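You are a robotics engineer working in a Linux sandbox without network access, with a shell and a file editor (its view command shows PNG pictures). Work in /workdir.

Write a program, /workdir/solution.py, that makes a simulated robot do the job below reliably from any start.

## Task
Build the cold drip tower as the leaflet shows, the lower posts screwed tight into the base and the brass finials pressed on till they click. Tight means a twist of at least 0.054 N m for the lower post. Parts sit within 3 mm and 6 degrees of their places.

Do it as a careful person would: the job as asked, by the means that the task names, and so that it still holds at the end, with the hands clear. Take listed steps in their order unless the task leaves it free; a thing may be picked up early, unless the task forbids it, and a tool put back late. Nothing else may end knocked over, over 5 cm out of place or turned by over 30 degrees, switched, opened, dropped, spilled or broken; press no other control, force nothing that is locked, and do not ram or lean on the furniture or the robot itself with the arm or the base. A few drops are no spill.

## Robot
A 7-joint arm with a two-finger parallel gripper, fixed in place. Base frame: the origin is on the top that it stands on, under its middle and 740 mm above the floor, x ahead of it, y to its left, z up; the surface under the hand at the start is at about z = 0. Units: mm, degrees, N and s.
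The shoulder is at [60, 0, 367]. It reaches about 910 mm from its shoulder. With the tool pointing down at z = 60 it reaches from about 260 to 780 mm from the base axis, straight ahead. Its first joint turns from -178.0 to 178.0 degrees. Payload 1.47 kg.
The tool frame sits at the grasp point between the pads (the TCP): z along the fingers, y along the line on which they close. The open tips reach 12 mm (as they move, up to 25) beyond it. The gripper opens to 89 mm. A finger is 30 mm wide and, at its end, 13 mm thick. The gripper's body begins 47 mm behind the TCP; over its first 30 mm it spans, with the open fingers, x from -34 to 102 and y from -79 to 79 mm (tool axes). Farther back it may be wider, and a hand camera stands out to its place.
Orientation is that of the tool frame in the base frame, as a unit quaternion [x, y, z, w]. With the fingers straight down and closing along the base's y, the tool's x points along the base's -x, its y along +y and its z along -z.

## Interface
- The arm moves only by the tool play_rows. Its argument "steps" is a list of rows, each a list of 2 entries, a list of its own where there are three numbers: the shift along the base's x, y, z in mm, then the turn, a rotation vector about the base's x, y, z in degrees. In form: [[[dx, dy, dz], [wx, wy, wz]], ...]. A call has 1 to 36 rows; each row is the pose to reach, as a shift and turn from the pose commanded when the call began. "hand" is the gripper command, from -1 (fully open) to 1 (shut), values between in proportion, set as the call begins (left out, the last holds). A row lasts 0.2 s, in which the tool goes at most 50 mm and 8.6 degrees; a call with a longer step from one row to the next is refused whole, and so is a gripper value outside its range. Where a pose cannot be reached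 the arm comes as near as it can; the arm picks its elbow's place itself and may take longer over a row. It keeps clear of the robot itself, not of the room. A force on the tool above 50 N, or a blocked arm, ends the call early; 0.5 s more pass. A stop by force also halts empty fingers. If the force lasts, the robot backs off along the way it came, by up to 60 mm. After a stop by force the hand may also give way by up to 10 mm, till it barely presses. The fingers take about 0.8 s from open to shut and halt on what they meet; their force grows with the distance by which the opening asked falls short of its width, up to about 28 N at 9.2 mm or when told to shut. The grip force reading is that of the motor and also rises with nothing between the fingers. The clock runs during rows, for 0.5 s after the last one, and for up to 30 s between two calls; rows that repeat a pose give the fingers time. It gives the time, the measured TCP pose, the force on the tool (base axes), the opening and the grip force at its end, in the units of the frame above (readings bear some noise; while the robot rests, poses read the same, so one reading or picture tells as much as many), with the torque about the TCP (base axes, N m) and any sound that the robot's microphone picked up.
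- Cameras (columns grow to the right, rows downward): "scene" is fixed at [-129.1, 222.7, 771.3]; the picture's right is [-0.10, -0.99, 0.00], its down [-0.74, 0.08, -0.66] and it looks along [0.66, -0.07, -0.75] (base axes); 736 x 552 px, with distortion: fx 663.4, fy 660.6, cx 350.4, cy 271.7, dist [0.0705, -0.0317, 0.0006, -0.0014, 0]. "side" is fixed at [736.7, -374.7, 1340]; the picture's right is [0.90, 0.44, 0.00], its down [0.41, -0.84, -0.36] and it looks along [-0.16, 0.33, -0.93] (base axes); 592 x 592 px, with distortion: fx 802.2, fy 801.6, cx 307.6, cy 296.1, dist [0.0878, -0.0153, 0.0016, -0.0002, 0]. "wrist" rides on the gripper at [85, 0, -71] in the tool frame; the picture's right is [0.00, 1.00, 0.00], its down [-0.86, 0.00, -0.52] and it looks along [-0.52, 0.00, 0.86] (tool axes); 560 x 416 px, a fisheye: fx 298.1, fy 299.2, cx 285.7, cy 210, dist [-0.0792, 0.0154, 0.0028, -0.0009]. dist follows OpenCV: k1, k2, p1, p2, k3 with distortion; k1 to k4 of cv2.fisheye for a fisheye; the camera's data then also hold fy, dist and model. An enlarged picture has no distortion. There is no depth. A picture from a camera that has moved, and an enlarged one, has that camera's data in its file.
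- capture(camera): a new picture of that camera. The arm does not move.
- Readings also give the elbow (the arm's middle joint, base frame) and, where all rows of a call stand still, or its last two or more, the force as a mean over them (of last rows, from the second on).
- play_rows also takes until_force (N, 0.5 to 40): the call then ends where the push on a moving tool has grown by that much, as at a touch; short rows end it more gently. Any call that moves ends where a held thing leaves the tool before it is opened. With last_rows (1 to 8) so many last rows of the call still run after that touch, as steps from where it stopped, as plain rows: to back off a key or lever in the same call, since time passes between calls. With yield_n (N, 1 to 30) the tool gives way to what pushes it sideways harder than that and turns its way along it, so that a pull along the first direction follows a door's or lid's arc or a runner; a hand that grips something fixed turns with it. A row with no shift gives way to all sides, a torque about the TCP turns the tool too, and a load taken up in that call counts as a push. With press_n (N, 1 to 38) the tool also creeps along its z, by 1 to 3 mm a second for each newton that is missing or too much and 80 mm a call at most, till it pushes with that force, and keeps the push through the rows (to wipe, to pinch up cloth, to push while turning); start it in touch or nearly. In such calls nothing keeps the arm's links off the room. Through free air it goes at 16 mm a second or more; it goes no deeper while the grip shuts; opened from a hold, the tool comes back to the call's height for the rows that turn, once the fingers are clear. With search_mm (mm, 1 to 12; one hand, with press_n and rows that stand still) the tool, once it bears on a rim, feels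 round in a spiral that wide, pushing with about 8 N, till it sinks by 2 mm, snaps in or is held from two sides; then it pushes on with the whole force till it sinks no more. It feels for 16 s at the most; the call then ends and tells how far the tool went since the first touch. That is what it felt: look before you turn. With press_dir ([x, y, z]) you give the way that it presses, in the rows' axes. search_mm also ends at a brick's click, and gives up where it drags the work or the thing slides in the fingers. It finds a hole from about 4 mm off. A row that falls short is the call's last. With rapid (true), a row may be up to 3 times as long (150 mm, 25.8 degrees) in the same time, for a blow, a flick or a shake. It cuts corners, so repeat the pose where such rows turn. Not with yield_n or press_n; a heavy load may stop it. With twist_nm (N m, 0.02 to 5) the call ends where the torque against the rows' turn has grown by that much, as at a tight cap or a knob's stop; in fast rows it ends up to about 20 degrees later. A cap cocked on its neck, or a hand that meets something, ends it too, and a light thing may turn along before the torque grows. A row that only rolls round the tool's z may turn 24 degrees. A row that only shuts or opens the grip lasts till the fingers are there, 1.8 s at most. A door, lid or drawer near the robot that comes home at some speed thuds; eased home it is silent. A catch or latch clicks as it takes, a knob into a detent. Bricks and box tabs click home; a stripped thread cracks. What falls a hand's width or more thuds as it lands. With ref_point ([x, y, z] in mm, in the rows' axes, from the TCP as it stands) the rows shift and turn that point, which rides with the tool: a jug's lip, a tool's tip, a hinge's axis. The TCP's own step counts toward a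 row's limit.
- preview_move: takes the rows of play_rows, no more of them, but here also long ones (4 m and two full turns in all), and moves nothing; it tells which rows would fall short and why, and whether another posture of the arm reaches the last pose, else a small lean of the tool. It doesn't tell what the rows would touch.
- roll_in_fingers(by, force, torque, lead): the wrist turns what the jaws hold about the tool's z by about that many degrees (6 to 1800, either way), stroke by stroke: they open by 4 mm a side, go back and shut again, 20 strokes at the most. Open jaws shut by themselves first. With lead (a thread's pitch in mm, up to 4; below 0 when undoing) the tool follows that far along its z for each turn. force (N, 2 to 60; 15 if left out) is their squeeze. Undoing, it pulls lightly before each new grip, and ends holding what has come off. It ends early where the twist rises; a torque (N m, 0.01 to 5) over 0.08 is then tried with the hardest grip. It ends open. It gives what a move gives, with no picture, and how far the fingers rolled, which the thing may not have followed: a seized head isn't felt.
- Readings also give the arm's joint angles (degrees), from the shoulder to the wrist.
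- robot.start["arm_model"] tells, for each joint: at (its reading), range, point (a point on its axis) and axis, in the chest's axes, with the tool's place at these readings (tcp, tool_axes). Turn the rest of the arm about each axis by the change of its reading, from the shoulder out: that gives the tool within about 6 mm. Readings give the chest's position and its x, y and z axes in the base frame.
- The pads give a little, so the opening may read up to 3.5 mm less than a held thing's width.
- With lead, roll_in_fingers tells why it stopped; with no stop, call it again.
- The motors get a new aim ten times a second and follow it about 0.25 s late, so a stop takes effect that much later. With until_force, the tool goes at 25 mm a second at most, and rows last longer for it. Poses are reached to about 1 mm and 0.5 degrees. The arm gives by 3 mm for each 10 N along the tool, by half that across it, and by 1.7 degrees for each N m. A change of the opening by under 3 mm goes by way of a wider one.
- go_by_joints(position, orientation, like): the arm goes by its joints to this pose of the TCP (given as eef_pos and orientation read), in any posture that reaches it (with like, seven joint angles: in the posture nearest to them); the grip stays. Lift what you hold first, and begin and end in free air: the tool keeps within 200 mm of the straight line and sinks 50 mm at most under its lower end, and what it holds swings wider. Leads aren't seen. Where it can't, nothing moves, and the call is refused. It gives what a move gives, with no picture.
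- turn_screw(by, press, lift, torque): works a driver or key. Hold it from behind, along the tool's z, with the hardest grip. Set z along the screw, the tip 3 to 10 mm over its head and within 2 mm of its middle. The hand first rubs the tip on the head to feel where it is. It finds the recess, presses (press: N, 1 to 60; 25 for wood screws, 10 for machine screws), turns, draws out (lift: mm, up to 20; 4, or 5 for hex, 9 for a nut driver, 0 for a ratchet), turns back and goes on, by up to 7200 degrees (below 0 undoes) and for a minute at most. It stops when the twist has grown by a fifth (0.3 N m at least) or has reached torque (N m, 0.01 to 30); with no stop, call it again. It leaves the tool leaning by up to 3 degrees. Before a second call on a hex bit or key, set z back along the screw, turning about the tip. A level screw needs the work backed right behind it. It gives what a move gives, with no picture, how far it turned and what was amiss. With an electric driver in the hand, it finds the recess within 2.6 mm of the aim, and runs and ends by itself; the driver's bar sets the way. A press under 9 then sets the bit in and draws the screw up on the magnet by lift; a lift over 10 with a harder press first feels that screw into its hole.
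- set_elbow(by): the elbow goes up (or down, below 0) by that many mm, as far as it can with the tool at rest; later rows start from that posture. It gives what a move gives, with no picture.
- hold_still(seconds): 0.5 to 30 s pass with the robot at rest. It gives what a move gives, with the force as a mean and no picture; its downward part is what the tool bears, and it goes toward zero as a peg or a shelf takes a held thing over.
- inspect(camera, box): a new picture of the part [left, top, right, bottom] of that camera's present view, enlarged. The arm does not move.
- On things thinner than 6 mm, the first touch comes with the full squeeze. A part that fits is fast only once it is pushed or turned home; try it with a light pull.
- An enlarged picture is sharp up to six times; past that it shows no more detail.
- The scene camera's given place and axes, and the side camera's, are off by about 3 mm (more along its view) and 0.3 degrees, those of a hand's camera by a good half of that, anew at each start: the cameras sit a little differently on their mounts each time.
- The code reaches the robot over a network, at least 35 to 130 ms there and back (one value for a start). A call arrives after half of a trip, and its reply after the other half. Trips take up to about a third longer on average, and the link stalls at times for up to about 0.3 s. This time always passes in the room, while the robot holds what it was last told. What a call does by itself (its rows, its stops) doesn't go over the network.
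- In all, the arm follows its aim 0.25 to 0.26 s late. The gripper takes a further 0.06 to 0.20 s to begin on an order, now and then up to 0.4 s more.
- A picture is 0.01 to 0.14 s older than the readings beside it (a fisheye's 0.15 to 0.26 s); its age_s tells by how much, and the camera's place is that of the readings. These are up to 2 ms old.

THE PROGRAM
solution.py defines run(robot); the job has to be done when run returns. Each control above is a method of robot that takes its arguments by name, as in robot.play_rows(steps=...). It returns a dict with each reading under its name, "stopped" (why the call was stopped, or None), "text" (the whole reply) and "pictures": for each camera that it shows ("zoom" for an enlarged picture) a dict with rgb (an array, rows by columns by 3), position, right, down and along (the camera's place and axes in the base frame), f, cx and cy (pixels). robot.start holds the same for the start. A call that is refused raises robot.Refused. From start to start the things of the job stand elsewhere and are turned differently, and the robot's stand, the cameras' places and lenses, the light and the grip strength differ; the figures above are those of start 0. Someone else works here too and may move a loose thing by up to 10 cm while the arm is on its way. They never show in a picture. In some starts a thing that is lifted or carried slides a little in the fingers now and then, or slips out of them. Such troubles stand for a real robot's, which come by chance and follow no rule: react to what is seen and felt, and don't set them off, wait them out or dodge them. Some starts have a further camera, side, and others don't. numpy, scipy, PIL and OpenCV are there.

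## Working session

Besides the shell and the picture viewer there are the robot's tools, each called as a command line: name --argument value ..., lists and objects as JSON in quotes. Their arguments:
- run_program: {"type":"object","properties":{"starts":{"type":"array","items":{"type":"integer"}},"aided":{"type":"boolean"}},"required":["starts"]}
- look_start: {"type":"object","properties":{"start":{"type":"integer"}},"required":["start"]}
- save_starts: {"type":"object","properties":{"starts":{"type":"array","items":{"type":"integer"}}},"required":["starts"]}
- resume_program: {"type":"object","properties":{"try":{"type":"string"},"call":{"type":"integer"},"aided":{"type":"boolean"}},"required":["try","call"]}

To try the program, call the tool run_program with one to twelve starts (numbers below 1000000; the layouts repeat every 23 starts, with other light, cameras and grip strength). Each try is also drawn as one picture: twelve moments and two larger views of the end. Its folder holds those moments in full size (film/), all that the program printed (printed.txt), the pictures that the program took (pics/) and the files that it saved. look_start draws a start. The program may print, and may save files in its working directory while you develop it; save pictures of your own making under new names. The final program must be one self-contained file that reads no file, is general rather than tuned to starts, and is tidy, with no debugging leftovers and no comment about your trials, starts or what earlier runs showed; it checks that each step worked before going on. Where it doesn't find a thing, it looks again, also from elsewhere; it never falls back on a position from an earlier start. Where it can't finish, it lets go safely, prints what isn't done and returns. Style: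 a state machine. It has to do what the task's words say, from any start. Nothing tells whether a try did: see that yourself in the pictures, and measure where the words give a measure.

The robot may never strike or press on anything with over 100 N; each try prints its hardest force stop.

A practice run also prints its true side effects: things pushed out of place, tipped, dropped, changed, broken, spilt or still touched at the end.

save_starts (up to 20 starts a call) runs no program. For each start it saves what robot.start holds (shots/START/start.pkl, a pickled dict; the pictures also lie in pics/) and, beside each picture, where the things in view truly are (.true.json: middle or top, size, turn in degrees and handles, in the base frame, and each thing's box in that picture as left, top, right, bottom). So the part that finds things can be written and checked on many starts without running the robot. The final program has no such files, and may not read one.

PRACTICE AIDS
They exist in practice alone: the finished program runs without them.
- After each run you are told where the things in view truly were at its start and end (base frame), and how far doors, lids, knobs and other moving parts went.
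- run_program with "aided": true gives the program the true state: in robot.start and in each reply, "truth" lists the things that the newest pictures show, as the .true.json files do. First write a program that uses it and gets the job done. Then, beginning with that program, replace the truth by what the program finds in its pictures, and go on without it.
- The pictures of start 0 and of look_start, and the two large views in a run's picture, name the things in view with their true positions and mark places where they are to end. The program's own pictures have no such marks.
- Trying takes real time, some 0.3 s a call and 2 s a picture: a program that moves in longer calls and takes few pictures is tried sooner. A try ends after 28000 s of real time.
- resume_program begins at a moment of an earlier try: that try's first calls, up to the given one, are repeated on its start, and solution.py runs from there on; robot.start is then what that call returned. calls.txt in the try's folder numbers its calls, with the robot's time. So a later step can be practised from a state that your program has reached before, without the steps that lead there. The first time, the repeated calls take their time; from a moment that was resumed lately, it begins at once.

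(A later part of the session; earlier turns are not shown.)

```bash
cd /workdir; cat src/2_vision.py
```

```text
# ------------------------------------------------------------------------------------------------
# Vision
# ------------------------------------------------------------------------------------------------


def ramp(values, low, high):
    return np.clip((values - low) / (high - low), 0, 1)


def sample(image, pixels):
    """The image's values at the pixels (rows of points), and zero outside it."""
    pixels = np.clip(pixels, -9, 9999).astype(np.float32)
    return cv2.remap(image, pixels[..., 0], pixels[..., 1], cv2.INTER_LINEAR)


def fill(image, pixels, value):
    hull = cv2.convexHull((8 * pixels + 0.5).astype(np.int32).reshape(-1, 2))
    cv2.fillConvexPoly(image, hull, value, cv2.LINE_8, 3)


def grown(mask, radius):
    return cv2.dilate(mask, cv2.getStructuringElement(cv2.MORPH_ELLIPSE, (2 * radius + 1,) * 2))


def silhouette(body, view, size=None, zoom=1, offset=0):
    """An image of the body with 1 + its material in each pixel, and 0 round it."""
    image = np.zeros(size or view.size, np.uint8)
    pixels, depths = view.project(transform(body.pose, body.shape.circles))
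    pixels, depths = pixels * zoom + offset, depths.mean(1)
    for i, material in sorted(body.shape.bands, key=lambda band: -depths[band[0]] - depths[band[0] + 1]):
        fill(image, pixels[i:i + 2], 1 + material)
    if body.shape in (WIDE, NARROW):
        fill(image, 0.4 * (pixels[0] + pixels[-2]) + 0.2 * pixels[[0, -2]].mean((0, 1)), 0)
    return image


class Lens:
    """What is learnt about a camera: how it sits on its mount, and the board's colour in it."""

    def __init__(self):
        self.mount, self.board_colour = np.eye(4), None


class View:
    """An enlarged picture, which has no distortion."""

    def __init__(self, picture, lens, tool=None, opening=None):
        self.image = cv2.GaussianBlur(picture["rgb"].astype(np.float32), (0, 0), 0.8)
        self.size = self.image.shape[:2]
        self.focal, self.middle = picture["f"], np.array([picture["cx"], picture["cy"]])
        self.lens, self.given = lens, shift(picture["position"])
        left, _, right = np.linalg.svd(np.column_stack([picture[k] for k in ("right", "down", "along")]))
        self.given[:3, :3] = left @ right
        fingers = np.zeros(self.size, np.uint8)
        for side in (1, -1) if tool is not None else ():
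            lever = [0, side * (opening / 2 + 36), fingertip(opening) - 60]
            corners = np.r_[finger_corners(opening, side), [lever + 9 * X, lever - 9 * X]]
            palm = lattice([29], [0, 45 * side], [-46.5, -80]).reshape(-1, 3)
            for piece in (corners, palm):
                fill(fingers, self.project(transform(tool, piece))[0], 1)
        self.free = 1 - grown(fingers, int(self.focal / 100) + 1).astype(np.float32)

    @property
    def camera(self):
        return self.given @ self.lens.mount

    @property
    def eye(self):
        return self.camera[:3, 3]

    def project(self, points):
        """The pixels and the depths of the points."""
        camera = self.camera
        local = (points - camera[:3, 3]) @ camera[:3, :3]
        return self.focal * local[..., :2] / np.maximum(local[..., 2:], 1) + self.middle, local[..., 2]

    def at(self, image, points):
        return sample(image, self.project(points)[0])

    def pixel_size(self, point):
        return max(self.project(point)[1], 1) / self.focal

    def shows(self, body):
        """The share of the body that is in the picture and not behind the fingers."""
        return self.at(self.free, transform(body.pose, body.shape.skin[None, :, :3])).mean()

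    def tints(self):
        """How much lighter, redder and yellower than the board each pixel is, as logarithms."""
        red, green, blue = cv2.split(np.log((self.image + 3) / (self.lens.board_colour + 3)).astype("f"))
        return green, red - green, green - blue

    def paleness(self):
        """How much each pixel looks like paper or cloth, with what is printed on it."""
        _, warm, yellow = self.tints()
        pale = ramp(-warm - 0.5 * yellow, 0.03, 0.12) * self.free
        return cv2.morphologyEx(pale, cv2.MORPH_CLOSE, np.ones((int(self.focal / 24) * 2 + 1,) * 2))

    def materials(self):
        """How much each pixel looks like brass, walnut, glass, and steel or ceramic."""
        light, warm, yellow = self.tints()
        brass = ramp(yellow - 0.9 * warm, 0.15, 0.27) * ramp(warm, -0.16, -0.08) * ramp(yellow, 0.05, 0.2)
        tinted = ramp(yellow - 1.8 * warm, 0.05, 0.13)
        glass = ramp(-warm, 0.04, 0.1) * tinted * (1 - brass) * ramp(light, -1.3, -0.9)
        pale = ramp(-warm, 0.05, 0.1) * (1 - tinted) * ramp(yellow - 1.8 * warm, -0.16, -0.08)
        coarse = cv2.resize(self.image[..., 1], None, fx=120 / self.focal, fy=120 / self.focal)
        around = cv2.resize(cv2.medianBlur(coarse.astype(np.uint8), 17), self.size[::-1]) + 3.0
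        reddish = 1.5 * warm - yellow - 0.15 * light + 0.4 * np.log(around / (self.image[..., 1] + 3)).clip(0)
        walnut = ramp(reddish, 0.17, 0.27) * ramp(-light, 0.1, 0.3) * (1 - np.maximum(pale, brass + glass))
        walnut = walnut.astype("f")
        return cv2.merge([brass, walnut, glass, pale]) * self.free[..., None]


Edges = namedtuple("Edges", "points slopes offsets strengths pixel")


def find_edges(view, body, others, reach):
    """The picture's strongest edges across each visible point of the body's contour.

    offsets are in pixels; slopes tell how many pixels the contour moves as its point moves.
    """
    camera, eye, pixel = view.camera, view.eye, view.pixel_size(body.centre)
    points, directions = body.shape.contour(body.local(eye), min(5 * pixel, body.shape.size / 5))
    points, directions = transform(body.pose, points), directions @ body.pose[:3, :3].T
    seen = view.at(view.free, points[None])[0] > 0.99
    sight = unit(body.centre - eye)
    for other in others:
        in_line = norm(np.cross(other.centre - eye, sight)) < other.shape.size + body.shape.size
        if in_line and other is not body and getattr(other.shape, "material", GLASS) != GLASS:
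            seen &= ~other.shape.hides(other.local(points - 0.5 * sight), other.local(eye))
    if seen.sum() < 12:
        return None
    points, directions = points[seen], directions[seen]
    pixels, depths = view.project(points)
    along = unit(view.project(points + 0.1 * directions)[0] - pixels)
    across = along[:, ::-1] * [1, -1]
    slopes = np.c_[view.focal * across, -np.sum(across * (pixels - view.middle), 1)] / depths[:, None]
    steps = np.arange(-int(reach / pixel) - 4, int(reach / pixel) + 5)
    lines = pixels[:, None] + steps[:, None] * across[:, None]
    profile = sum(sample(view.image, lines + aside * along[:, None]) for aside in (-1.5, 0, 1.5)) / 3
    change = norm(profile[:, 2:] - profile[:, :-2], axis=2)
    before, peak, after = change[:, :-2], change[:, 1:-1], change[:, 2:]
    contrast = np.where((peak > before) & (peak >= after), peak, 0) / (profile[:, 2:-2].mean(2) + 25)
    offsets = steps[2:-2] + np.clip(0.5 * (before - after) / np.minimum(before - 2 * peak + after, -1e-6), -1, 1)
    best = np.argsort(-contrast, 1)[:, :6]
    contrast, offsets = np.take_along_axis(contrast, best, 1), np.take_along_axis(offsets, best, 1)
    return Edges(points, slopes @ camera[:3, :3].T, offsets, contrast ** 2 / (contrast ** 2 + 0.06 ** 2), pixel)


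def edge_score(body, views, others=()):
    """The share of the body's contour that lies on edges of the pictures."""
    shares, counts = [0], [1e-9]
    for edges in filter(None, (find_edges(view, body, others, 1) for view in views)):
        slack = np.hypot(0.9, 0.3 / edges.pixel)
        shares.append(np.max(edges.strengths * np.exp(-0.5 * (edges.offsets / slack) ** 2), 1).mean())
        counts.append(len(edges.points) * edges.pixel)
    return np.average(shares, weights=counts)


def slide(body, views, others, reach, axes=None):
    """Shifts the body, by reach at most along the axes (or its own), to where most edges lie under it."""
    offsets = lattice(*[np.linspace(-r, r, 2 * int(r / (0.5 + r / 8)) + 1) for r in reach]).reshape(-1, 3)
    offsets, votes = offsets @ (body.pose if axes is None else axes)[:3, :3].T, 0
    for edges in filter(None, (find_edges(view, body, others, 0.8 * max(reach)) for view in views)):
        span = np.arange(-40, 41) * max(reach) / 40 / edges.pixel
        misses = (edges.offsets[..., None] - span) / np.hypot(0.8, 0.5 / edges.pixel)
        table = np.max(edges.strengths[..., None] * np.exp(-0.5 * misses ** 2), 1).astype("f")
        columns = (edges.slopes @ offsets.T) / span[41] + 40
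        rows = np.broadcast_to(np.arange(len(table))[:, None], columns.shape)
        votes = votes + edges.pixel * sample(table, np.stack([columns, rows], -1)).sum(0)
    body.pose = shift(offsets[np.argmax(votes - 1e-3 * norm(offsets, axis=1))]) @ body.pose


def fit(body, views, spread, others=(), reaches=(3, 1.5, 0.8), axes=None, lens=None):
    """Moves the body till its contour lies on the pictures' edges.

    spread is how far it may be off, along and about the axes (its own, if none are given).
    With a lens, that camera's place on its mount is fitted along with the body.
    """
    axes = (body.pose if axes is None else axes)[:3, :3]
    stiffness = 1 / np.r_[spread, [2, 2, 2, 0.2, 0.2, 0.2] if lens else [1e-4] * 6] ** 2
    total = np.r_[np.zeros(6), twist(np.eye(4), lens.mount) if lens else np.zeros(6)]
    for reach in reaches:
        found = []
        for view in views:
            edges = find_edges(view, body, others, 1.5 * reach)
            if edges:
                columns = [sign * np.c_[edges.slopes @ base,
                                        np.radians(np.cross(edges.points - pivot, edges.slopes)) @ base]
                           for sign, pivot, base in ((1, body.centre, axes), (-1, view.eye, view.camera[:3, :3]))]
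                trust = min(1, 40 / len(edges.points)) / (0.35 ** 2 + (0.2 / edges.pixel) ** 2)
                found.append((edges, np.hstack(columns), trust))
        change = np.zeros(12)
        for k in range(8):
            matrix, pull = np.diag(stiffness), -stiffness * total
            for edges, slopes, trust in found:
                width = max(0.7, 0.5 * 0.85 ** k * reach / edges.pixel)
                votes = edges.strengths * np.exp(-0.5 * ((edges.offsets - (slopes @ change)[:, None]) / width) ** 2)
                weights = trust / (votes.sum(1) + 0.15)
                matrix = matrix + slopes.T @ (slopes * (weights * votes.sum(1))[:, None])
                pull = pull + slopes.T @ (weights * np.sum(votes * edges.offsets, 1))
            change = np.linalg.solve(matrix, pull)
        total += change
        middle = shift(body.shape.height / 2 * Z)
        body.pose = twisted(body.pose @ middle, np.r_[axes @ change[:3], axes @ change[3:6]]) @ inv(middle)
        if lens:
            lens.mount = twisted(np.eye(4), total[6:])


def align_holes(body, views):
    """Turns a base or shelf about its axis till its three holes lie on those in the pictures."""
    eye = views[0].eye
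    if body.shape is not BASE and body.local(eye)[2] < 0:
        body.pose = body.pose @ shift(body.shape.height * Z) @ turn(Y, 180)
    poses = body.pose @ turn(Z, np.arange(-60, 60, 1.0))
    inner, outer = (transform(poses, (body.shape.holes[:3, None] + radius * circle(12)).reshape(-1, 3))
                    for radius in (2.5, 6))
    contrast = 0
    for view in views:
        steps = np.log((view.at(view.image, inner) + 10) / (view.at(view.image, outer) + 10))
        contrast = contrast + np.sum(np.minimum(norm(steps, axis=2), 0.6) * (view.at(view.free, outer) > 0.99), 1)
    body.pose = poses[np.argmax(contrast)]


def end_for_end(post):
    """The post turned round, with its shaft where it was."""
    shaft = post.shape.outline[post.shape.outline[:, 0] == post.shape.radius, 1]
    return Body(post.shape, post.pose @ shift((shaft.min() + shaft.max()) * Z) @ turn(Y, 180))


def leaning_axes(axis, lean, count):
    """Directions all round the axis, leaning from it by that angle."""
    across = np.eye(3)[np.argmin(np.abs(axis))]
    spokes = circle(count) @ frame(0 * Z, axis, across)[:3, :3].T
    return list(np.cos(np.radians(lean)) * axis + np.sin(np.radians(lean)) * spokes)


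ALL_AXES = [Z, -Z] + [axis for lean in range(18, 180, 18)
                      for axis in leaning_axes(Z, lean, 2 + int(16 * np.sin(np.radians(lean))))]
Match = namedtuple("Match", "score body")
FAIR, SURE, GOOD = 0.5, 0.62, 0.68
CLOSE_SCORE = {BRASS: 0.45, WALNUT: 0.45, GLASS: 0.33, PALE: 0.45}  # least edge scores in a close view


def best_of(matches):
    return max(matches, key=lambda match: match.score, default=Match(0, None))


class Finder:
    """Looks for parts in several views at once, by the colours that no known thing accounts for.

    A pose whose colours suit it less well than the gate is not looked at closely.
    """

    def __init__(self, views, scene, known, gate=0.27):
        self.views, self.scene, self.known, self.gate = views, scene, [], gate
        self.evidence = [view.materials() for view in views]
        self.valid = [cv2.merge([view.free] * 3 + [view.free * scene.wood_mask(view)]) for view in views]
        for body in known:
            self.account_for(body)

    def account_for(self, body):
        self.known.append(body)
        for view, evidence, valid in zip(self.views, self.evidence, self.valid):
            if view.shows(body) > 0:
                margin = 1 + int(1.5 / view.pixel_size(body.centre))
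                covered = grown(silhouette(body, view), margin) > 0
                in_front = evidence[covered]
                in_front[:, body.shape.materials] = 0
                valid[covered] *= in_front

    def seeds(self, shape, region, count):
        """The places in the region where most of the shape's materials gather in all views."""
        step = np.clip(shape.radius / 2.5, 4, 10)
        grid = lattice(*[np.arange(low, high, step) for low, high in np.transpose(region)])
        points = transform(self.scene.base.pose, grid.reshape(len(grid), -1, 3))
        votes, seen = 0, 0
        for view, evidence, valid in zip(self.views, self.evidence, self.valid):
            votes = votes + view.at((evidence * valid)[..., shape.materials].max(2), points)
            seen = seen + view.at(np.maximum(valid[..., shape.material], 0.5 * view.free), points)
        share = ramp(votes / np.maximum(seen, 1.8), 0.5, 0.9).ravel()
        points = points.reshape(-1, 3)
        lit = np.flatnonzero(share)
        balls = np.c_[points[lit], 0 * lit][:, None]
        share[lit] *= (clearance(balls, self.scene.fixtures) > 1) & (clearance(balls, STAND) > 30)
        blur, untried = np.array([shape.radius, shape.radius, shape.height / 2]) / step / 1.8, True
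        for way in range(3 if shape in POSTS else 1):
            mass = ndimage.gaussian_filter(share.reshape(grid.shape[:3]), np.roll(blur, way), mode="constant")
< truncated lines 288-381 >
...er.local(points), other.local(view.eye)) for other in self.scene.placed.values()]
        return view.shows(body) > 0.7 and np.mean(np.any(hidden, 0)) < 0.3

    def confirms(self, body):
        """Whether the body is where it was thought to be; if so, its pose is set afresh."""
        score, fresh = self.refine(body, leeway_of(body))
        if score > FAIR and norm(fresh.centre - body.centre) < 5:
            body.pose, body.views = fresh.pose, fresh.views
        return body.pose is fresh.pose

    def standing(self, shape, seed):
        """The shape's best poses near the seed on its foot or on its head. The first is likelier."""
        matches = []
        for score, body in self.sweep(shape, seed, [Z, -Z], 0.7 * shape.size):
            if score > self.gate and (body.axis[2] > 0 or not len(shape.holes)):
                level = self.refine(body, 0.1)
                if not level.body:
                    continue
                askew = Body(shape, level.body.pose)
                fit(askew, level.body.views, [2, 2, 2, 5, 5, 1], self.known)
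                matches += [Match(level.score + 0.02 + 0.01 * body.axis[2], level.body), self.judge(askew)]
        return matches

    def lying(self, shape, seed):
        """The shape's best poses near the seed on its side."""
        matches = self.sweep(shape, seed, leaning_axes(Z, shape.resting_lean, 30), 0.7 * shape.size)
        other_way = next(m for m in matches if angle_between(m.body.axis, matches[0].body.axis) > 60)
        return [self.refine(body, 4) for score, body in (matches[0], other_way) if score > self.gate]

    def leaning(self, shape, seed):
        """The shape's best poses near the seed, whichever way it points."""
        matches, tried = [], []
        for score, body in self.sweep(shape, seed, ALL_AXES, 0.7 * shape.size):
            if score > self.gate and len(tried) < 4 and all(angle_between(body.axis, a) > 40 for a in tried):
                tried.append(body.axis)
                matches.append(self.refine(body, 10))
        return matches

    def find(self, shapes, region, least):
        """Those of the shapes that are found with that score in the region, measured from the base."""
        wanted, found = Counter(shapes), []

        def accept(body):
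            wanted[body.shape] -= 1
            found.append(body)
            self.account_for(body)

        for group in ((WIDE, NARROW), (GROUNDS, WATER, CARAFE), POSTS, (LID,),
                      (SPREADER, FILTER), (VALVE,), (FINIAL,)):
            doubtful, count = [], sum(wanted[shape] for shape in group)
            for seed in self.seeds(group[0], region, count + 7) if count else ():
                here = []
                for poses in (self.standing, self.lying, self.leaning):
                    here += [match for shape in group if wanted[shape] for match in poses(shape, seed)]
                    if best_of(here).score > GOOD:
                        accept(best_of(here).body)
                        break
                else:
                    doubtful += here
            for score, body in sorted(doubtful, key=lambda match: -match.score):
                if score > least and wanted[body.shape] and self.judge(body).score > least:
                    accept(body)
        return found


def leeway_of(body):
    """How far a body's axis may be off: hardly at all where it stands on a flat end."""
    return 0.1 if abs(body.axis[2]) > 0.9998 else 4


def still_there(body, view, others, strictness):
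    """Whether a close view shows the body where it was seen before; if so, its pose is set afresh."""
    least, leeway, matches = strictness * CLOSE_SCORE[body.shape.material], leeway_of(body), []
    for reaches in ((1.2, 0.8), (3, 1.5, 0.8)):
        fresh = Body(body.shape, body.pose)
        fit(fresh, [view], [1.5, 1.5, 1.5, leeway, leeway, 1], others, reaches)
        matches.append(Match(edge_score(fresh, [view], others), fresh))
    score, fresh = best_of(matches)
    if score < least:
        return False
    if body.shape in POSTS and edge_score(end_for_end(fresh), [view], others) > score + 0.03:
        return False
    body.views.append(view)
    fit(fresh, body.views, [2, 2, 2, leeway, leeway, 1], others, (1.5, 0.8))
    body.pose = fresh.pose
    return edge_score(fresh, [view], others) > 0.8 * least


def find_held(shape, expected, tool, view, others):
    """The part in the fingers: about as expected, or else slid and swung between the pads."""
    body = Body(shape, expected)
    sight = frame(body.centre, body.centre - view.eye, tool[:3, 1])
    slide(body, [view], others, (2.5, 2.5, 0), sight)
    fit(body, [view], [0.7, 0.7, 1.5, 0.2, 0.3, 0.2], others, (1.2, 0.8), sight)
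    matches = [Match(edge_score(body, [view], others) + 0.1, body)]
    body.pose = shift(-transform(inv(sight), body.centre)[2] * sight[:3, 2]) @ body.pose
    pads = tool @ shift(12 * Z)
    drops = [*np.arange(0, min(shape.size, 42), 4), -4, -8]
    for swing, drop in itertools.product((0, -8, 8, -18, 18), drops):
        if best_of(matches).score < 0.88:
            body = Body(shape, shift(-drop * Z) @ pads @ turn(Y, swing) @ inv(pads) @ expected)
            spread = [3, 0.3, 3, 0.5, 6, 1.5] if swing else [0.7, 0.3, 3, 0.3, 1, 0.5]
            fit(body, [view], spread, others, (4, 2, 0.8), tool)
            unlikeliness = 0.001 * abs(drop) + 0.005 * angle_between(body.axis, expected[:3, 2])
            matches.append(Match(edge_score(body, [view], others) - unlikeliness, body))
    return best_of(matches)


def is_seated(body, views, others):
    """Whether the views show the body in the seat where it was left; if so, its pose is set afresh."""
    fresh = Body(body.shape, body.pose)
    fit(fresh, views, [0.5, 0.5, 0.7, 0.4, 0.4, 0.5], others, (1.5, 0.8))
    seated = (edge_score(fresh, views, others) > CLOSE_SCORE[body.shape.material]
              and norm(fresh.centre - body.centre) < 2.2)
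    if seated:
        body.pose = fresh.pose
    return seated


def measure_base(scene, close, wide):
    """The base's exact pose, or None. The camera's place on its mount is fitted along with it."""
    rough, lens = scene.base, close[0].lens
    centre = Finder(close, scene, []).sweep(BASE, rough.centre, [Z], 35)[0].body.centre
    base = Body(BASE, shift(centre - rough.centre) @ rough.pose)
    fit(base, close, [6, 6, 6, 0.1, 0.1, 1], (), (8, 4, 2))
    align_holes(base, close)
    fit(base, close + wide, [3, 3, 3, 0.1, 0.1, 2], (), (3, 2, 1.2, 0.8, 0.8), lens=lens)
    return base if edge_score(base, close) > FAIR else None


def find_board(views):
    """The base's rough pose, from the row of three dark discs on the pale board, and its score."""
    step, origin = 6, np.array([-400.0, -1000.0, 30.0])
    ground = origin + step * lattice(range(270), range(334), [0])[:, :, 0]
    total, count = 0, 1e-6
    for view in views:
        red, green, blue = cv2.split(view.at(view.image, ground) + 3)
        wooden = ramp(red / blue, 1.15, 1.3) * (red > green) * view.at(view.free, ground)
        usual = np.sum(green * wooden) / (wooden.sum() + 1)
        total, count = total + wooden * np.log(green / (usual + 1)), count + wooden
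    shade = (total / np.maximum(count, 1)).astype("f")
    places = step * lattice(range(-74, 75), range(-74, 75), [0])[:, :, 0]
    best = Match(-1, None)
    for angle in range(-180, 180, 2):
        local = (places @ turn(Z, angle)[:3, :3])[..., :2]
        board = np.all((local > BOARD[0, :2]) & (local < [BOARD[1, 0], 150]), -1)
        discs = np.min([norm(local - at, axis=-1) for at in [(0, 0)] + SHELF_OFFSETS], 0) < 73
        kernel = (board & ~discs) / np.sum(board & ~discs) - discs / discs.sum()
        scores = cv2.filter2D(shade, -1, kernel.astype("f"), borderType=cv2.BORDER_CONSTANT)
        if scores.max() > best.score:
            foot = ground.reshape(-1, 3)[np.argmax(scores)] - 18 * Z
            best = Match(scores.max(), Body(BASE, shift(foot) @ turn(Z, angle)))
    return best


def board_colour(views, base):
    points = transform(base.pose, lattice(*[np.linspace(*span, 50) for span in BOARD.T[:2]], [0])[:, :, 0])
    return np.median(np.concatenate([v.at(v.image, points)[v.at(v.free, points) > 0.99] for v in views]), 0)


def find_leaflet(views, base):
    """The pose of the middle of the leaflet's lower edge: x along that edge, z up the sheet."""
    papers = [view.paleness() for view in views]
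    best = np.array([-170.0, 290, 0])
    for reach, inset in (([130, 70, 20], 16), ([30, 14, 4], 7), ([8, 4, 1], 3)):
        trials = best + reach * lattice(*[np.linspace(-1, 1, 11)] * 3).reshape(-1, 3)
        poses = (base.pose @ shift(trials * [1, 1, 0] + (TABLE[1, 2] + 5) * Z) @ turn(Z, trials[:, 2])
                 @ turn(X, -LEAFLET_LEAN))
        score = 0
        for sign in (1, -1):
            half, low = LEAFLET_WIDTH / 2 - sign * inset, sign * inset
            border = np.r_[np.linspace([-half, 0, low], [half, 0, low], 30),
                           lattice([-half, half], [0], np.linspace(low, 150, 8)).reshape(-1, 3)]
            points = transform(poses, border)
            score = score + sign * sum(view.at(paper, points).sum(1) for view, paper in zip(views, papers))
        best = trials[np.argmax(score)]
    return poses[np.argmax(score)]


def find_cloth(views, base, leaflet):
    """Balls that fill the heap of pale cloth on the table."""
    step = 6
    ground = lattice(np.arange(BOARD[0, 0], TABLE[1, 0], step), np.arange(BOARD[0, 1], TABLE[1, 1], step),
                     [TABLE[1, 2] + 4])[:, :, 0]
    points = transform(base.pose, ground)
    pale, seen = 0, 1e-6
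    for view in views:
        pale = pale + view.at(view.paleness(), points)
        seen = seen + view.at(view.free, points)
    beside = np.abs(transform(inv(leaflet), points)[..., 0]) > LEAFLET_WIDTH / 2 + 30
    cloth = beside & (pale / seen > 0.7) & (ground[..., 1] > BOARD[1, 1])
    depth = step * ndimage.distance_transform_edt(cloth | beside & (seen < 0.5) & (ground[..., 1] > 330))
    wide = ndimage.binary_propagation(depth > 45, mask=depth > 16)
    depth, balls = depth * (wide & cloth), []
    while depth.max() > 0:
        radius, centre = depth.max(), points.reshape(-1, 3)[np.argmax(depth)]
        balls.append(Body(Block((0, 0, 0), radius), shift(centre + radius / 4 * Z)))
        depth[norm(points - centre, axis=-1) + depth < radius + 14] = 0
    return balls


class Scene:
    """What is known about the table: the fixed things, the loose parts and the tower so far."""

    def __init__(self, base, leaflet=None, cloth=()):
        at = base.pose
        self.base, self.cloth, self.loose, self.placed = base, list(cloth), [], {}
        self.doubted = []  # parts that are kept clear of until they have been looked for
        self.shunned = []  # spots to which the robot would not take its wrist
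        self.tried = []  # the poses of the tool at which it was to grip a part, in the present step
        self.table, self.board = box(at, TABLE), box(at, BOARD)
        holders = [holder(at, *measures) for measures in HOLDERS]
        self.supports = [base, self.table, self.board, *holders, *[box(at, rail) for rail in RAILS]]
        self.fixtures = [*self.supports, box(at, WALL), box(at, WALL_SHELF), *STAND, *cloth]
        self.unseen = leaflet is None
        if self.unseen:
            self.leaflet = box(at, UNSEEN_BACK)
            self.fixtures.append(box(at, UNSEEN_FRONT))
        else:
            self.leaflet = box(leaflet, [(-LEAFLET_WIDTH / 2, 0, -5), (LEAFLET_WIDTH / 2, 60, LEAFLET_HEIGHT)])
        self.fixtures.append(self.leaflet)
        self.inlays = [base, *holders[:6], holder(at @ shift(10.5 * Z), 0, 0, 29, 0, 0.5, PALE),
                       *[holder(at @ shift(19.5 * Z), x, y, 6.3, 4.3, 0.5, BRASS) for x, y, _ in CORNERS]]

    def parts(self, *left_out):
        return [body for body in self.loose + list(self.placed.values()) if body not in left_out]

    def obstacles(self, *left_out):
        return self.fixtures + self.doubted + self.shunned + self.parts(*left_out)

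    def doubt(self, body):
        self.loose.remove(body)
        self.doubted.append(body)

    def lies_open(self, index):
        """Whether the part placed in that step could be knocked off, with nothing over it."""
        covered = any(i > index and (STEPS[i].support == index or len(STEPS[i].shape.holes)) for i in self.placed)
        return not covered and STEPS[index].shape not in (LOWER, FILTER)

    def seat(self, index):
        """Where the part of that step belongs: upright, on its support as that was seen to stand."""
        step, seat = STEPS[index], shift(nominal_foot(index))
        if step.support in self.placed:
            mouth = step.offset.clip(0) + step.entry * Z
            seat[:2, 3] = self.base.local(transform(self.placed[step.support].pose, mouth))[:2]
        return self.base.pose @ seat

    def in_seat(self, body, index):
        """Whether the body stands in the seat of that step, though perhaps not yet fast."""
        off = body.centre - Body(body.shape, self.seat(index)).centre
        lean = angle_between(body.axis * np.sign(body.axis[2]) if len(body.shape.holes) else body.axis, Z)
        return norm(off[:2]) < 2.5 and abs(off[2]) < (6 if body.shape in (LOWER, FINIAL) else 2.2) and lean < 5

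    def missing(self):
        return list((Counter(step.shape for step in STEPS)
                     - Counter(body.shape for body in self.parts())).elements())

    def take_stock(self, views, regions, least, **options):
        """Brings the list of loose parts up to date with the views."""
        finder = Finder(views, self, self.inlays + list(self.placed.values()), **options)
        for body in list(self.loose):
            if sum(finder.sees(body, view) for view in views) >= 2 and not finder.confirms(body):
                self.doubt(body)
            else:
                finder.account_for(body)
        for region in regions:
            self.loose += finder.find(self.missing(), region, least)

    def tower_height(self):
        tops = [self.base.local(body.centre)[2] + body.shape.height / 2 for body in self.placed.values()]
        return max(tops, default=0)

    def wood_mask(self, view):
        """1 where the view has bare wood behind the parts, so that pale ones stand out."""
        signs = lattice([-1, 1], [-1, 1], [-1, 1]).reshape(-1, 3)
        table, pale = np.zeros(view.size, np.uint8), np.zeros(view.size, np.uint8)
        for block in [self.table, self.leaflet, STAND[0], *self.cloth]:
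            half = block.shape.half + block.shape.rounding * 0.8
            corners = transform(block.pose, signs * half)
            lines = np.linspace(corners[:, None], corners[None], 24).reshape(-1, 3)
            pixels, depths = view.project(lines)
            if np.any(depths > 60):
                fill(table if block is self.table else pale, pixels[depths > 60], 1)
        return 1 - grown(np.maximum(1 - table, pale), 3)
```

```bash
cd /workdir; sed -n 284,385p src/2_vision.py
```

```text
        share[lit] *= (clearance(balls, self.scene.fixtures) > 1) & (clearance(balls, STAND) > 30)
        blur, untried = np.array([shape.radius, shape.radius, shape.height / 2]) / step / 1.8, True
        for way in range(3 if shape in POSTS else 1):
            mass = ndimage.gaussian_filter(share.reshape(grid.shape[:3]), np.roll(blur, way), mode="constant")
            for _ in range(count):
                best = np.argmax(mass.ravel() * untried)
                if mass.flat[best] < 0.1:
                    break
                yield points[best]
                untried &= norm((points - points[best]) * [1, 1, 0.4], axis=1) > 1.3 * shape.radius + 12

    def sweep(self, shape, centre, axes, reach):
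        """For each axis, the body within reach of the centre whose silhouettes suit the colours best."""
        scale = min(shape.size / (12 if len(axes) > 20 else 20), shape.radius / 3)
        half, play = int(1.3 * shape.size / scale) + 3, int(1.5 * reach / scale) + 1
        span = np.arange(fft.next_fast_len(2 * (half + play) + 1, real=True)) - half - play
        offsets = lattice(*[np.linspace(-reach, reach, 15)] * 3).reshape(225, 15, 3)
        bodies = [posed(shape, centre, axis) for axis in axes]
        scores, count = np.zeros((len(axes), 225, 15), "f"), 1e-6
        for view, evidence, valid in zip(self.views, self.evidence, self.valid):
            if view.shows(bodies[0]) < 0.3:
                continue
            middle, zoom = view.project(centre)[0], view.pixel_size(centre) / scale
            pixels = lattice(span, span)[..., ::-1] / zoom + middle
            patch = (0.3 + (sample(evidence, pixels) - 0.3) * sample(valid, pixels))[..., shape.materials]
            labels = np.array([silhouette(body, view, (2 * half + 1,) * 2, zoom, half - zoom * middle)
                               for body in bodies])
            rims = np.array([(grown(label, 2) > 0) & (label == 0) for label in labels])
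            area = np.count_nonzero(labels, axis=(1, 2), keepdims=True).astype("f")
            layers = [(patch[..., i], (labels == 1 + m) / area) for i, m in enumerate(shape.materials)]
            layers.append((patch.max(2), rims / -rims.sum((1, 2), "f", keepdims=True)))
            spectrum = sum(fft.rfft2(layer) * fft.rfft2(kernels, layer.shape).conj() for layer, kernels in layers)
            places = (view.project(centre + offsets)[0] - middle) * zoom + play
            scores += [sample(fits, places) for fits in fft.irfft2(spectrum, patch.shape[:2])]
            count += 1
        matches = [Match(score.max() / count, posed(shape, centre + offsets.reshape(-1, 3)[score.argmax()], axis))
                   for score, axis in zip(scores, axes)]
        return sorted(matches, key=lambda match: -match.score)

    def colour_score(self, body):
        """How much more of the body's materials there is inside its silhouettes than round them."""
        shape, sums = body.shape, np.zeros(5)
        for view, evidence, valid in zip(self.views, self.evidence, self.valid):
            if view.shows(body) > 0:
                pixel = view.pixel_size(body.centre)
                labels = silhouette(body, view)
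                inside = np.nonzero(labels)
                own = (*inside, labels[inside] - 1)
                rim = grown(labels, 1 + int(3.5 / pixel)) > 0
                rim = (*np.nonzero(rim & (grown(labels, int(1 / pixel)) == 0)), shape.material)
                sums += pixel ** 2 * np.array([evidence[own] @ valid[own], valid[own].sum(), len(own[0]),
                                               evidence[rim] @ valid[rim], valid[rim].sum()])
        return sums[0] / max(sums[1], 0.5 * sums[2], 1) - sums[3] / max(sums[4], 1)

    def gap_under(self, body):
        return clearance(body.skin, self.scene.supports + self.known)

    def judge(self, body):
        """The body's score: by its colours and edges, less where it floats or sinks into something."""
        body.views, gap = [view for view in self.views if view.shows(body) > 0.3], self.gap_under(body)
        score = 0.4 * self.colour_score(body) + 0.6 * edge_score(body, body.views, self.known)
        score += 0.08 * (body.shape.material == GLASS)
        return Match(score - 0.03 * max(0, -gap - 1.5) - 0.08 * ramp(gap, 3, 9), body)

    def refine(self, body, leeway):
        """The body set exactly, with its axis turned by about leeway at most, and its score."""
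        shape, matches = body.shape, []
        for lean in (9, 5) if leeway > 5 else ():
            axes = [body.axis] + leaning_axes(body.axis, lean, 6)
            body = self.sweep(shape, body.centre, axes, shape.size / 5)[0].body
        body = self.sweep(shape, body.centre, [body.axis], max(4, shape.size / 8))[0].body
        views = [view for view in self.views if view.shows(body) > 0.3]
        across = max(3, shape.radius / 12)
        reach = (across, across, max(5, shape.size / 3.5))
        for _ in range(2 if views else 0):
            slide(body, views, self.known, reach)
            if len(shape.holes):
                fit(body, views, [2, 2, 2, leeway, leeway, 1], self.known, (3, 1.5))
                align_holes(body, views)
            fit(body, views, [2, 2, 2, leeway, leeway, 3], self.known, (3, 1.5, 0.8)[leeway < 1:])
            matches.append(self.judge(body))
            if shape in POSTS:
                reverse = end_for_end(body)
                slide(reverse, views, self.known, (1, 1, 8))
                fit(reverse, views, [2, 2, 2, leeway, leeway, 3], self.known, (1.5, 0.8))
                matches.append(self.judge(reverse))
                body = best_of(matches).body
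            gap = self.gap_under(body)
            if not 2 < abs(gap) < 15:
                break
            sight = np.mean([unit(view.eye - body.centre) for view in views], 0)
            body, reach = Body(shape, shift(-gap * sight / sight[2]) @ body.pose), (2, 2, 2)
        return best_of(matches)

    def sees(self, body, view):
        """Whether the body is in the view, and not behind the tower."""
        points = body.skin[::5, :3]
        hidden = [other.shape.hides(other.local(points), other.local(view.eye)) for other in self.scene.placed.values()]
        return view.shows(body) > 0.7 and np.mean(np.any(hidden, 0)) < 0.3

    def confirms(self, body):
        """Whether the body is where it was thought to be; if so, its pose is set afresh."""
```

```bash
cd /workdir; cat src/3_planning.py
```

```text
# ------------------------------------------------------------------------------------------------
# Planning
# ------------------------------------------------------------------------------------------------

FINGER_GAP, ARM_GAP, TRAVEL_GAP = 1.2, 12, 20  # least clearances
SLACK = 0.3  # a gain in cost that is not worth searching for
YAWS = turn(Z, np.arange(0, 360, 15))

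# hold is the part's pose in the tool frame; lean is the angle between the tool and the part's axis.
Grip = namedtuple("Grip", "hold width opening lean cost")
Stance = namedtuple("Stance", "cost tool posture")
Leg = namedtuple("Leg", "stance by_rows")
# The tool comes to the part from the stance hover, and last of all from the offset back.
Transfer = namedtuple("Transfer", "cost body grip hold back hover")


def first(options):
    return next(filter(None, options), None)


def cheapest(options):
    return min(options, key=lambda option: option.cost, default=None)


def shelf_grips(shape):
    """One finger, or a corner of it, goes into the middle hole and the other on the rim."""
    bore = shape.outline[0, 0]
    for dip, lean in itertools.product((7, 5.5), (0, -45, 45) if shape is WIDE else (-45, 45)):
        inner = np.sqrt(bore ** 2 - (dip if lean else 15) ** 2)
        width, corner = shape.radius - inner, -15 * np.sign(lean)
        for side in (1, -1):
            tool = (shift([0, side * (inner + width / 2), shape.height - dip]) @ turn(Y, 180 + lean)
                    @ shift([-corner, 0, -fingertip(width)]))
            yield Grip(inv(tool), width, width + (12 if lean else 18), lean, abs(lean) / 30 + 7 - dip)


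def round_grips(shape):
    """The pads lie on both sides of one of the spans, and the tool leans in the plane between them."""
    for rank, (low, high) in enumerate(shape.grips):
        line = np.linspace(low, high, 40)[:, None] * Z
        width = 2 * max(shape.outline[i:i + 2, 0].max() for i, _ in shape.bands
                        if shape.outline[i, 1] < high - 1 and shape.outline[i + 1, 1] > low)
        tip, body = fingertip(width), [Body(shape, np.eye(4))]
        for lean, height, depth, aside in itertools.product(
                range(-165, 181, 15), np.linspace(low + 2.5, high - 2.5, 3 + (high - low) // 25),
                (3, 7, 14), (0, -9, 9)):
            tool = shift(height * Z) @ turn(Y, 180 + lean) @ shift([-aside, 0, depth - tip])
            on_pad = transform(inv(tool), line) - (tip - 19) * Z
            touch = (high - low) * np.mean((np.abs(on_pad[:, 0]) < 14) & (np.abs(on_pad[:, 2]) < 18.5))
            if touch > 4.5 and clearance(carried(tool, hand_balls(width + 3)), body) > 1:
                cost = (2 * rank + (lean / 90) ** 2 + abs(aside) / 18 + 3 * max(0, 1 - touch / 24) ** 2
                        + 2 * abs(np.sin(np.radians(lean))) / depth)
                yield Grip(inv(tool), width, width + 13, lean, cost)


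@cache
def grips_for(shape, exact):
    """The grips, the best first. A post is set exactly only if the camera sees its foot from the side."""
    grips = shelf_grips(shape) if len(shape.holes) else round_grips(shape)
    return sorted((grip for grip in grips if grip.lean >= -15 or not (exact and shape in POSTS)),
                  key=lambda grip: grip.cost)


def posture_cost(postures):
    """Low where the elbow is up and no joint is near its end."""
    spare = np.minimum(postures - JOINT_LOW, JOINT_HIGH - postures) / [25, 25, 25, 7, 25, 25, 30]
    return np.sum((postures[..., [2, 4, 6]] / [70, 110, 200]) ** 2, -1) + 2 * np.sum((1 - spare).clip(0) ** 2, -1)


def tool_costs(tools, balls, obstacles, gap=FINGER_GAP):
    """A first rating of tool poses, by the gripper alone: infinite where it cannot be."""
    along, offset = tools[..., :3, 2], tools[..., :3, 3] - SHOULDER
    wrist = offset - HAND[2] * along
    span = np.hypot(np.sum(wrist * along, -1), norm(np.cross(wrist, along), axis=-1) + HAND[0])
    lean = angle_between(along, -Z)
    costs, possible = np.full(lean.shape, np.inf), (span < 632) & (lean < 92)
    gaps = clearance(carried(tools[possible], balls), obstacles) - gap
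    costs[possible] = np.where(gaps > 0, 2 * np.exp(-np.maximum(gaps, 0) / 2.5), np.inf)
    return costs + (lean / 60) ** 2 + 2 * ramp(span, 590, 632) ** 2


def stances_for(tool, obstacles, near, pull=1):
    """The few best postures that reach the pose with the arm clear of the obstacles."""
    postures = postures_for(tool)
    if not len(postures):
        return []
    gaps = clearance(arm_balls(postures), obstacles)
    costs = posture_cost(postures) + pull * norm(postures - near, axis=1) / 200 + 3 * (1 - gaps / NEAR) ** 2
    return [Stance(costs[i], tool, postures[i]) for i in np.argsort(costs) if gaps[i] >= ARM_GAP][:4]


def stance_after(stance, goal, obstacles):
    """The stance that the arm comes to when rows lead it straight to the goal, if it stays clear."""
    postures = follow(stance.posture, goal)
    if postures is None:
        return None
    gaps = clearance(arm_balls(postures), obstacles)
    return Stance(stance.cost, goal, postures[-1]) if gaps.min() > min(ARM_GAP, gaps[0]) - 2 else None


def way_out(stance, balls, obstacles, directions, length, gap=FINGER_GAP / 2):
    """The stance that far along the direction which keeps the balls clearest, if any keeps that gap."""
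    tools = shift(unit(directions)[:, None] * np.linspace(0, length, 8)[1:, None]) @ stance.tool
    gaps = clearance(carried(tools, balls), obstacles)
    order = np.argsort(0.5 * np.arange(len(tools)) - np.minimum(gaps, 3).sum(1))
    return first(stance_after(stance, tools[i, -1], obstacles) for i in order if gaps[i].min() > gap)


def retreat(stance, opening, obstacles, gap=FINGER_GAP / 2):
    """Two stances that take the open fingers off a part and on to where the camera sees it, or None."""
    back, balls = -stance.tool[:3, 2], hand_balls(opening)
    near = way_out(stance, balls, obstacles, [back, Z, back + Z], 30, gap)
    homeward = unit(SHOULDER - stance.tool[:3, 3])
    far = near and way_out(near, balls, obstacles, [back, back + Z, Z, Z + homeward], 70, gap)
    return far and (near, far)


def best_put(body, hold, width, places, obstacles, near, gap):
    """The best stance that sets the held body at one of the places and leaves the fingers that gap."""
    tools, found = places @ inv(hold), []
    costs = tool_costs(tools, hand_balls(width + 8), obstacles, gap)
    for i in np.argsort(costs)[:24]:
        if costs[i] == np.inf or found and costs[i] + SLACK > cheapest(found).cost:
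            break
        for stance in stances_for(tools[i], obstacles, near):
            if (stance_after(stance, shift(55 * Z) @ tools[i], obstacles)
                    and retreat(stance, width + 8, obstacles + [Body(body.shape, places[i])], gap - 0.6)):
                found.append(stance._replace(cost=stance.cost + costs[i]))
                break
    return cheapest(found)


def pick_options(body, grips, places, scene):
    """Ways to grip the body that leave the gripper room at one of the places, the best first.

    They cost more where something would stand between the camera and the body, and where they
    are like one that has been tried.
    """
    obstacles, queue, order = scene.obstacles(body), [], itertools.count()
    for grip in grips:
        while queue and queue[0][0] < 2 * grip.cost:
            yield heapq.heappop(queue)
        tools = body.pose @ YAWS @ inv(grip.hold)
        holds = inv(tools) @ body.pose if len(body.shape.holes) else grip.hold[None]
        puts = tool_costs(places @ inv(holds)[:, None], hand_balls(grip.width + 8), obstacles).min(1)
        if puts.min() < np.inf:
            costs = grip.cost + tool_costs(tools, hand_balls(grip.opening), obstacles)
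            sight = np.linspace(CAMERA - 30 * Z, Body(body.shape, grip.hold).centre, 14)[:-3]
            costs += 2 * (clearance(carried(tools, np.c_[sight, [6] * len(sight)]), obstacles) < 0)
            for other in scene.tried:
                costs += 1.5 * (norm(tools[:, :3] - other[:3], axis=1) < [0.6, 0.6, 0.6, 25]).all(1)
            for cost, tool, hold, put in zip(costs, tools, itertools.cycle(holds), itertools.cycle(puts)):
                if cost + put < np.inf:
                    heapq.heappush(queue, (cost + put, next(order), cost, grip, tool, hold))
    yield from sorted(queue)


def plan_transfer(body, places, scene, posture, exact):
    """The best way to pick the body up and set it at one of the places, if there is one."""
    obstacles, found, tried = scene.obstacles(body), [], Counter()
    for bound, _, cost, grip, tool, hold in pick_options(body, grips_for(body.shape, exact), places, scene):
        if len(found) >= 30 or found and bound + 2 * SLACK > cheapest(found).cost:
            break
        attitude = tuple(np.round(tool[:3, :3].ravel(), 2))
        tried[attitude] += 1
        if tried[attitude] > 2 or sum(plan.grip.lean == grip.lean for plan in found) >= 10:
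            continue
        picks = stances_for(tool, obstacles, posture, 0.2)
        way = first(retreat(pick, grip.opening, obstacles + [body]) for pick in picks)
        put = way and best_put(body, hold, grip.width, places, obstacles, way[0].posture, FINGER_GAP)
        if put:
            near, hover = way
            found.append(Transfer(cost + hover.cost + put.cost, body, grip, inv(tool) @ body.pose,
                                  near.tool[:3, 3] - tool[:3, 3], hover))
    return cheapest(found)


def plan_screwing(post, obstacles, posture):
    """A stance straight over the standing post, 60 mm short of gripping it."""
    tools = post.pose @ shift(155 * Z) @ YAWS @ turn(Y, 180)
    return cheapest([stance for tool in tools for stance in stances_for(tool, obstacles, posture)])


def turned_places(shape, pose):
    """The places that differ from the pose only in how the part is turned about its axis."""
    return pose @ (YAWS[::8] if len(shape.holes) else YAWS)


def spare_places(body, scene, lying):
    """Places for the body on the clearest spot of the board: upright, or else on its side."""
    shape, obstacles = body.shape, scene.obstacles(body)
    spots = lattice(*[np.arange(low + shape.size, high - shape.size, 10) for low, high in BOARD.T[:2]], [0])
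    spots = transform(scene.base.pose, spots.reshape(-1, 3))
    floor = [thing for thing in obstacles if thing not in (scene.table, scene.board)]
    room = sum(clearance(np.c_[spots + 15 * Z, np.full(len(spots), radius)][:, None], floor) * weight
               for radius, weight in ((shape.size - 20, 3), (shape.size + 20, 1)))
    spot = spots[np.argmax(room - np.abs(norm(spots[:, :2], axis=1) - 520) / 6)]
    bearing = np.degrees(np.arctan2(spot[1], spot[0]))
    places = []
    for lean, heading in [(shape.resting_lean, bearing + h) for h in range(90, 271, 45)] if lying else [(0, 0)]:
        rest = posed(shape, spot, transform(turn(Z, heading) @ turn(Y, lean), Z)).pose
        rest[2, 3] += spot[2] - transform(rest, shape.circles)[..., 2].min()
        places.append(rest @ YAWS)
    return np.concatenate(places)


def plan_view(eye, target, camera, obstacles, posture, upright):
    """A few stances with the hand's camera near that eye and the target a little above its middle.

    With upright, the wrist turns as far as is needed for the fingers to point down.
    """
    tools, extras = [], []
    inward = unit([-eye[0], -eye[1], 0] if norm(eye[:2]) > 450 else [eye[0], eye[1], 0])
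    for up, pull in itertools.product((0, 60, -50, 130), (0, 60, 130)):
        moved = eye + up * Z + pull * inward
        tools.append(frame(moved, target - moved) @ YAWS @ turn(X, -10) @ inv(camera))
        extras.append(np.hypot(up, pull) / 25)
    tools = np.array(tools)
    costs = tool_costs(tools, hand_balls(FULL_OPENING), obstacles, TRAVEL_GAP) + np.array(extras)[:, None]
    costs += upright * (angle_between(tools[..., :3, 2], -Z) / 15) ** 2
    tools, costs, found = tools.reshape(-1, 4, 4), costs.ravel(), []
    for i in np.argsort(costs)[:80]:
        if costs[i] == np.inf or found and costs[i] > cheapest(found).cost + 1:
            break
        found += [stance._replace(cost=stance.cost + costs[i]) for stance in stances_for(tools[i], obstacles, posture)]
    for _ in range(3):
        best = cheapest(found)
        found = [stance for stance in found if np.abs(stance.posture - best.posture).max() > 45]
        yield best


def plain_routes(ends, obstacles, laden):
    """The straight route, and then ever higher ones that go up, across and down."""
    yield [Leg(ends[1], laden)]
    heights = [end.tool[2, 3] for end in ends]
    for level in np.arange(max(heights), 440, 35):
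        raised = [stance_after(end, shift((level - height) * Z) @ end.tool, obstacles)
                  for end, height in zip(ends, heights) if level > height]
        if all(raised):
            yield [Leg(stance, laden) for stance in raised + ends[1:]]


def waypoints(ends, obstacles):
    """Stances above and beside the two ends of a route, and its middle."""
    middle = (ends[0].posture + ends[1].posture) / 2
    for end in (*ends, Stance(0, link_poses(middle)[-1], middle)):
        outward = unit(end.tool[:3, 3] * [1, 1, 0])
        inward, sideways = 0.4 * (480 - end.tool[:3, 3] @ outward) * outward, np.cross(Z, outward)
        offsets = [up * Z + aside for up in (40, 100, 170, 250, 340) for aside in (0 * Z, inward, -140 * sideways)]
        offsets += [up * Z + aside for up in (20, 120) for aside in 50 * circle(6)]
        for offset in offsets:
            if end.tool[2, 3] + offset[2] < 480:
                yield from stances_for(shift(offset) @ end.tool, obstacles, end.posture, 10)[:1]


def plan_route(posture, goal, balls, obstacles, laden):
    """Legs from the posture to the goal, or None. A load goes by rows wherever it can."""
    def gaps_at(postures):
        tools = link_poses(postures)[-1]
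        everything = np.concatenate([arm_balls(postures) + [0, 0, 0, 4], carried(tools, balls)], -2)
        return tools[..., :3, 3], clearance(everything, obstacles)

    def try_leg(start, leg):
        """The posture after the leg, and a cost for how much closer than is safe it comes to things."""
        if leg.by_rows:
            tool = link_poses(start)[-1]
            samples = [twisted(tool, share * twist(tool, leg.stance.tool)) for share in np.linspace(0.15, 0.85, 6)]
            blocked = clearance(carried(np.array(samples), balls), obstacles).min() < 0
            postures = None if blocked else follow(start, leg.stance.tool)
        else:
            postures = np.linspace(start, leg.stance.posture, 3 + int(np.abs(leg.stance.posture - start).max()))
        if postures is None or gaps_at(postures[2:-1:9])[1].min(initial=NEAR) < 0:
            return start, np.inf
        points, gaps = gaps_at(postures)
        way = np.r_[0, np.cumsum(norm(np.diff(points, axis=0), axis=1))]
        eased_off = np.minimum(gaps[0] + 0.15 * way, gaps[-1] + 0.15 * (way[-1] - way)) - 1.5
        bow = norm(points - np.linspace(points[0], points[-1], len(points)), axis=1).max()
        sag = points[[0, -1], 2].min() - points[:, 2].min()
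        if np.any(gaps < np.minimum(eased_off, 4 if leg.by_rows else 10)) or bow > 170 or sag > 35:
            return start, np.inf
        risk = np.max(np.minimum(eased_off, TRAVEL_GAP) - gaps, initial=0) / (3 if leg.by_rows else 1.5)
        return postures[-1], risk + max(0, posture_cost(postures[-1]) - posture_cost(leg.stance.posture) - 0.5)

    ends = [Stance(0, link_poses(posture)[-1], posture), goal]
    for legs in plain_routes(ends, obstacles, laden):
        at, cost = posture, 0
        for leg in legs:
            at, cost = try_leg(at, leg) if cost < SLACK else (at, cost)
        if cost < SLACK:
            return legs
    nodes = ends + [node for node in waypoints(ends, obstacles) if gaps_at(node.posture)[1] > 6]
    postures = np.array([node.posture for node in nodes])
    points, gaps = gaps_at(postures)
    costs = norm(points[:, None] - points, axis=2) / 200 + np.abs(postures[:, None] - postures).max(2) / 120
    queue, reached, order = [(0, 0, 0, True, 0, posture, [])], set(), itertools.count(1)
    while queue:
        bound, _, cost, checked, node, at, legs = heapq.heappop(queue)
        if node in reached or cost == np.inf:
            continue
        if not checked:
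            at, extra = try_leg(at, legs[-1])
            heapq.heappush(queue, (bound + extra, next(order), cost + extra, True, node, at, legs))
        elif node == 1:
            return legs
        else:
            reached.add(node)
            for i, by_rows in itertools.product(set(range(len(nodes))) - reached, (False, True)):
                so_far = (cost + costs[node, i] + 0.5 + (i > 1) * max(0, TRAVEL_GAP - gaps[i]) / 4
                          + (by_rows != laden) * (6 if laden else 1))
                heapq.heappush(queue, (so_far + 1.5 * costs[i, 1], next(order), so_far, False, i, at,
                                       legs + [Leg(nodes[i], by_rows)]))
    return None
```

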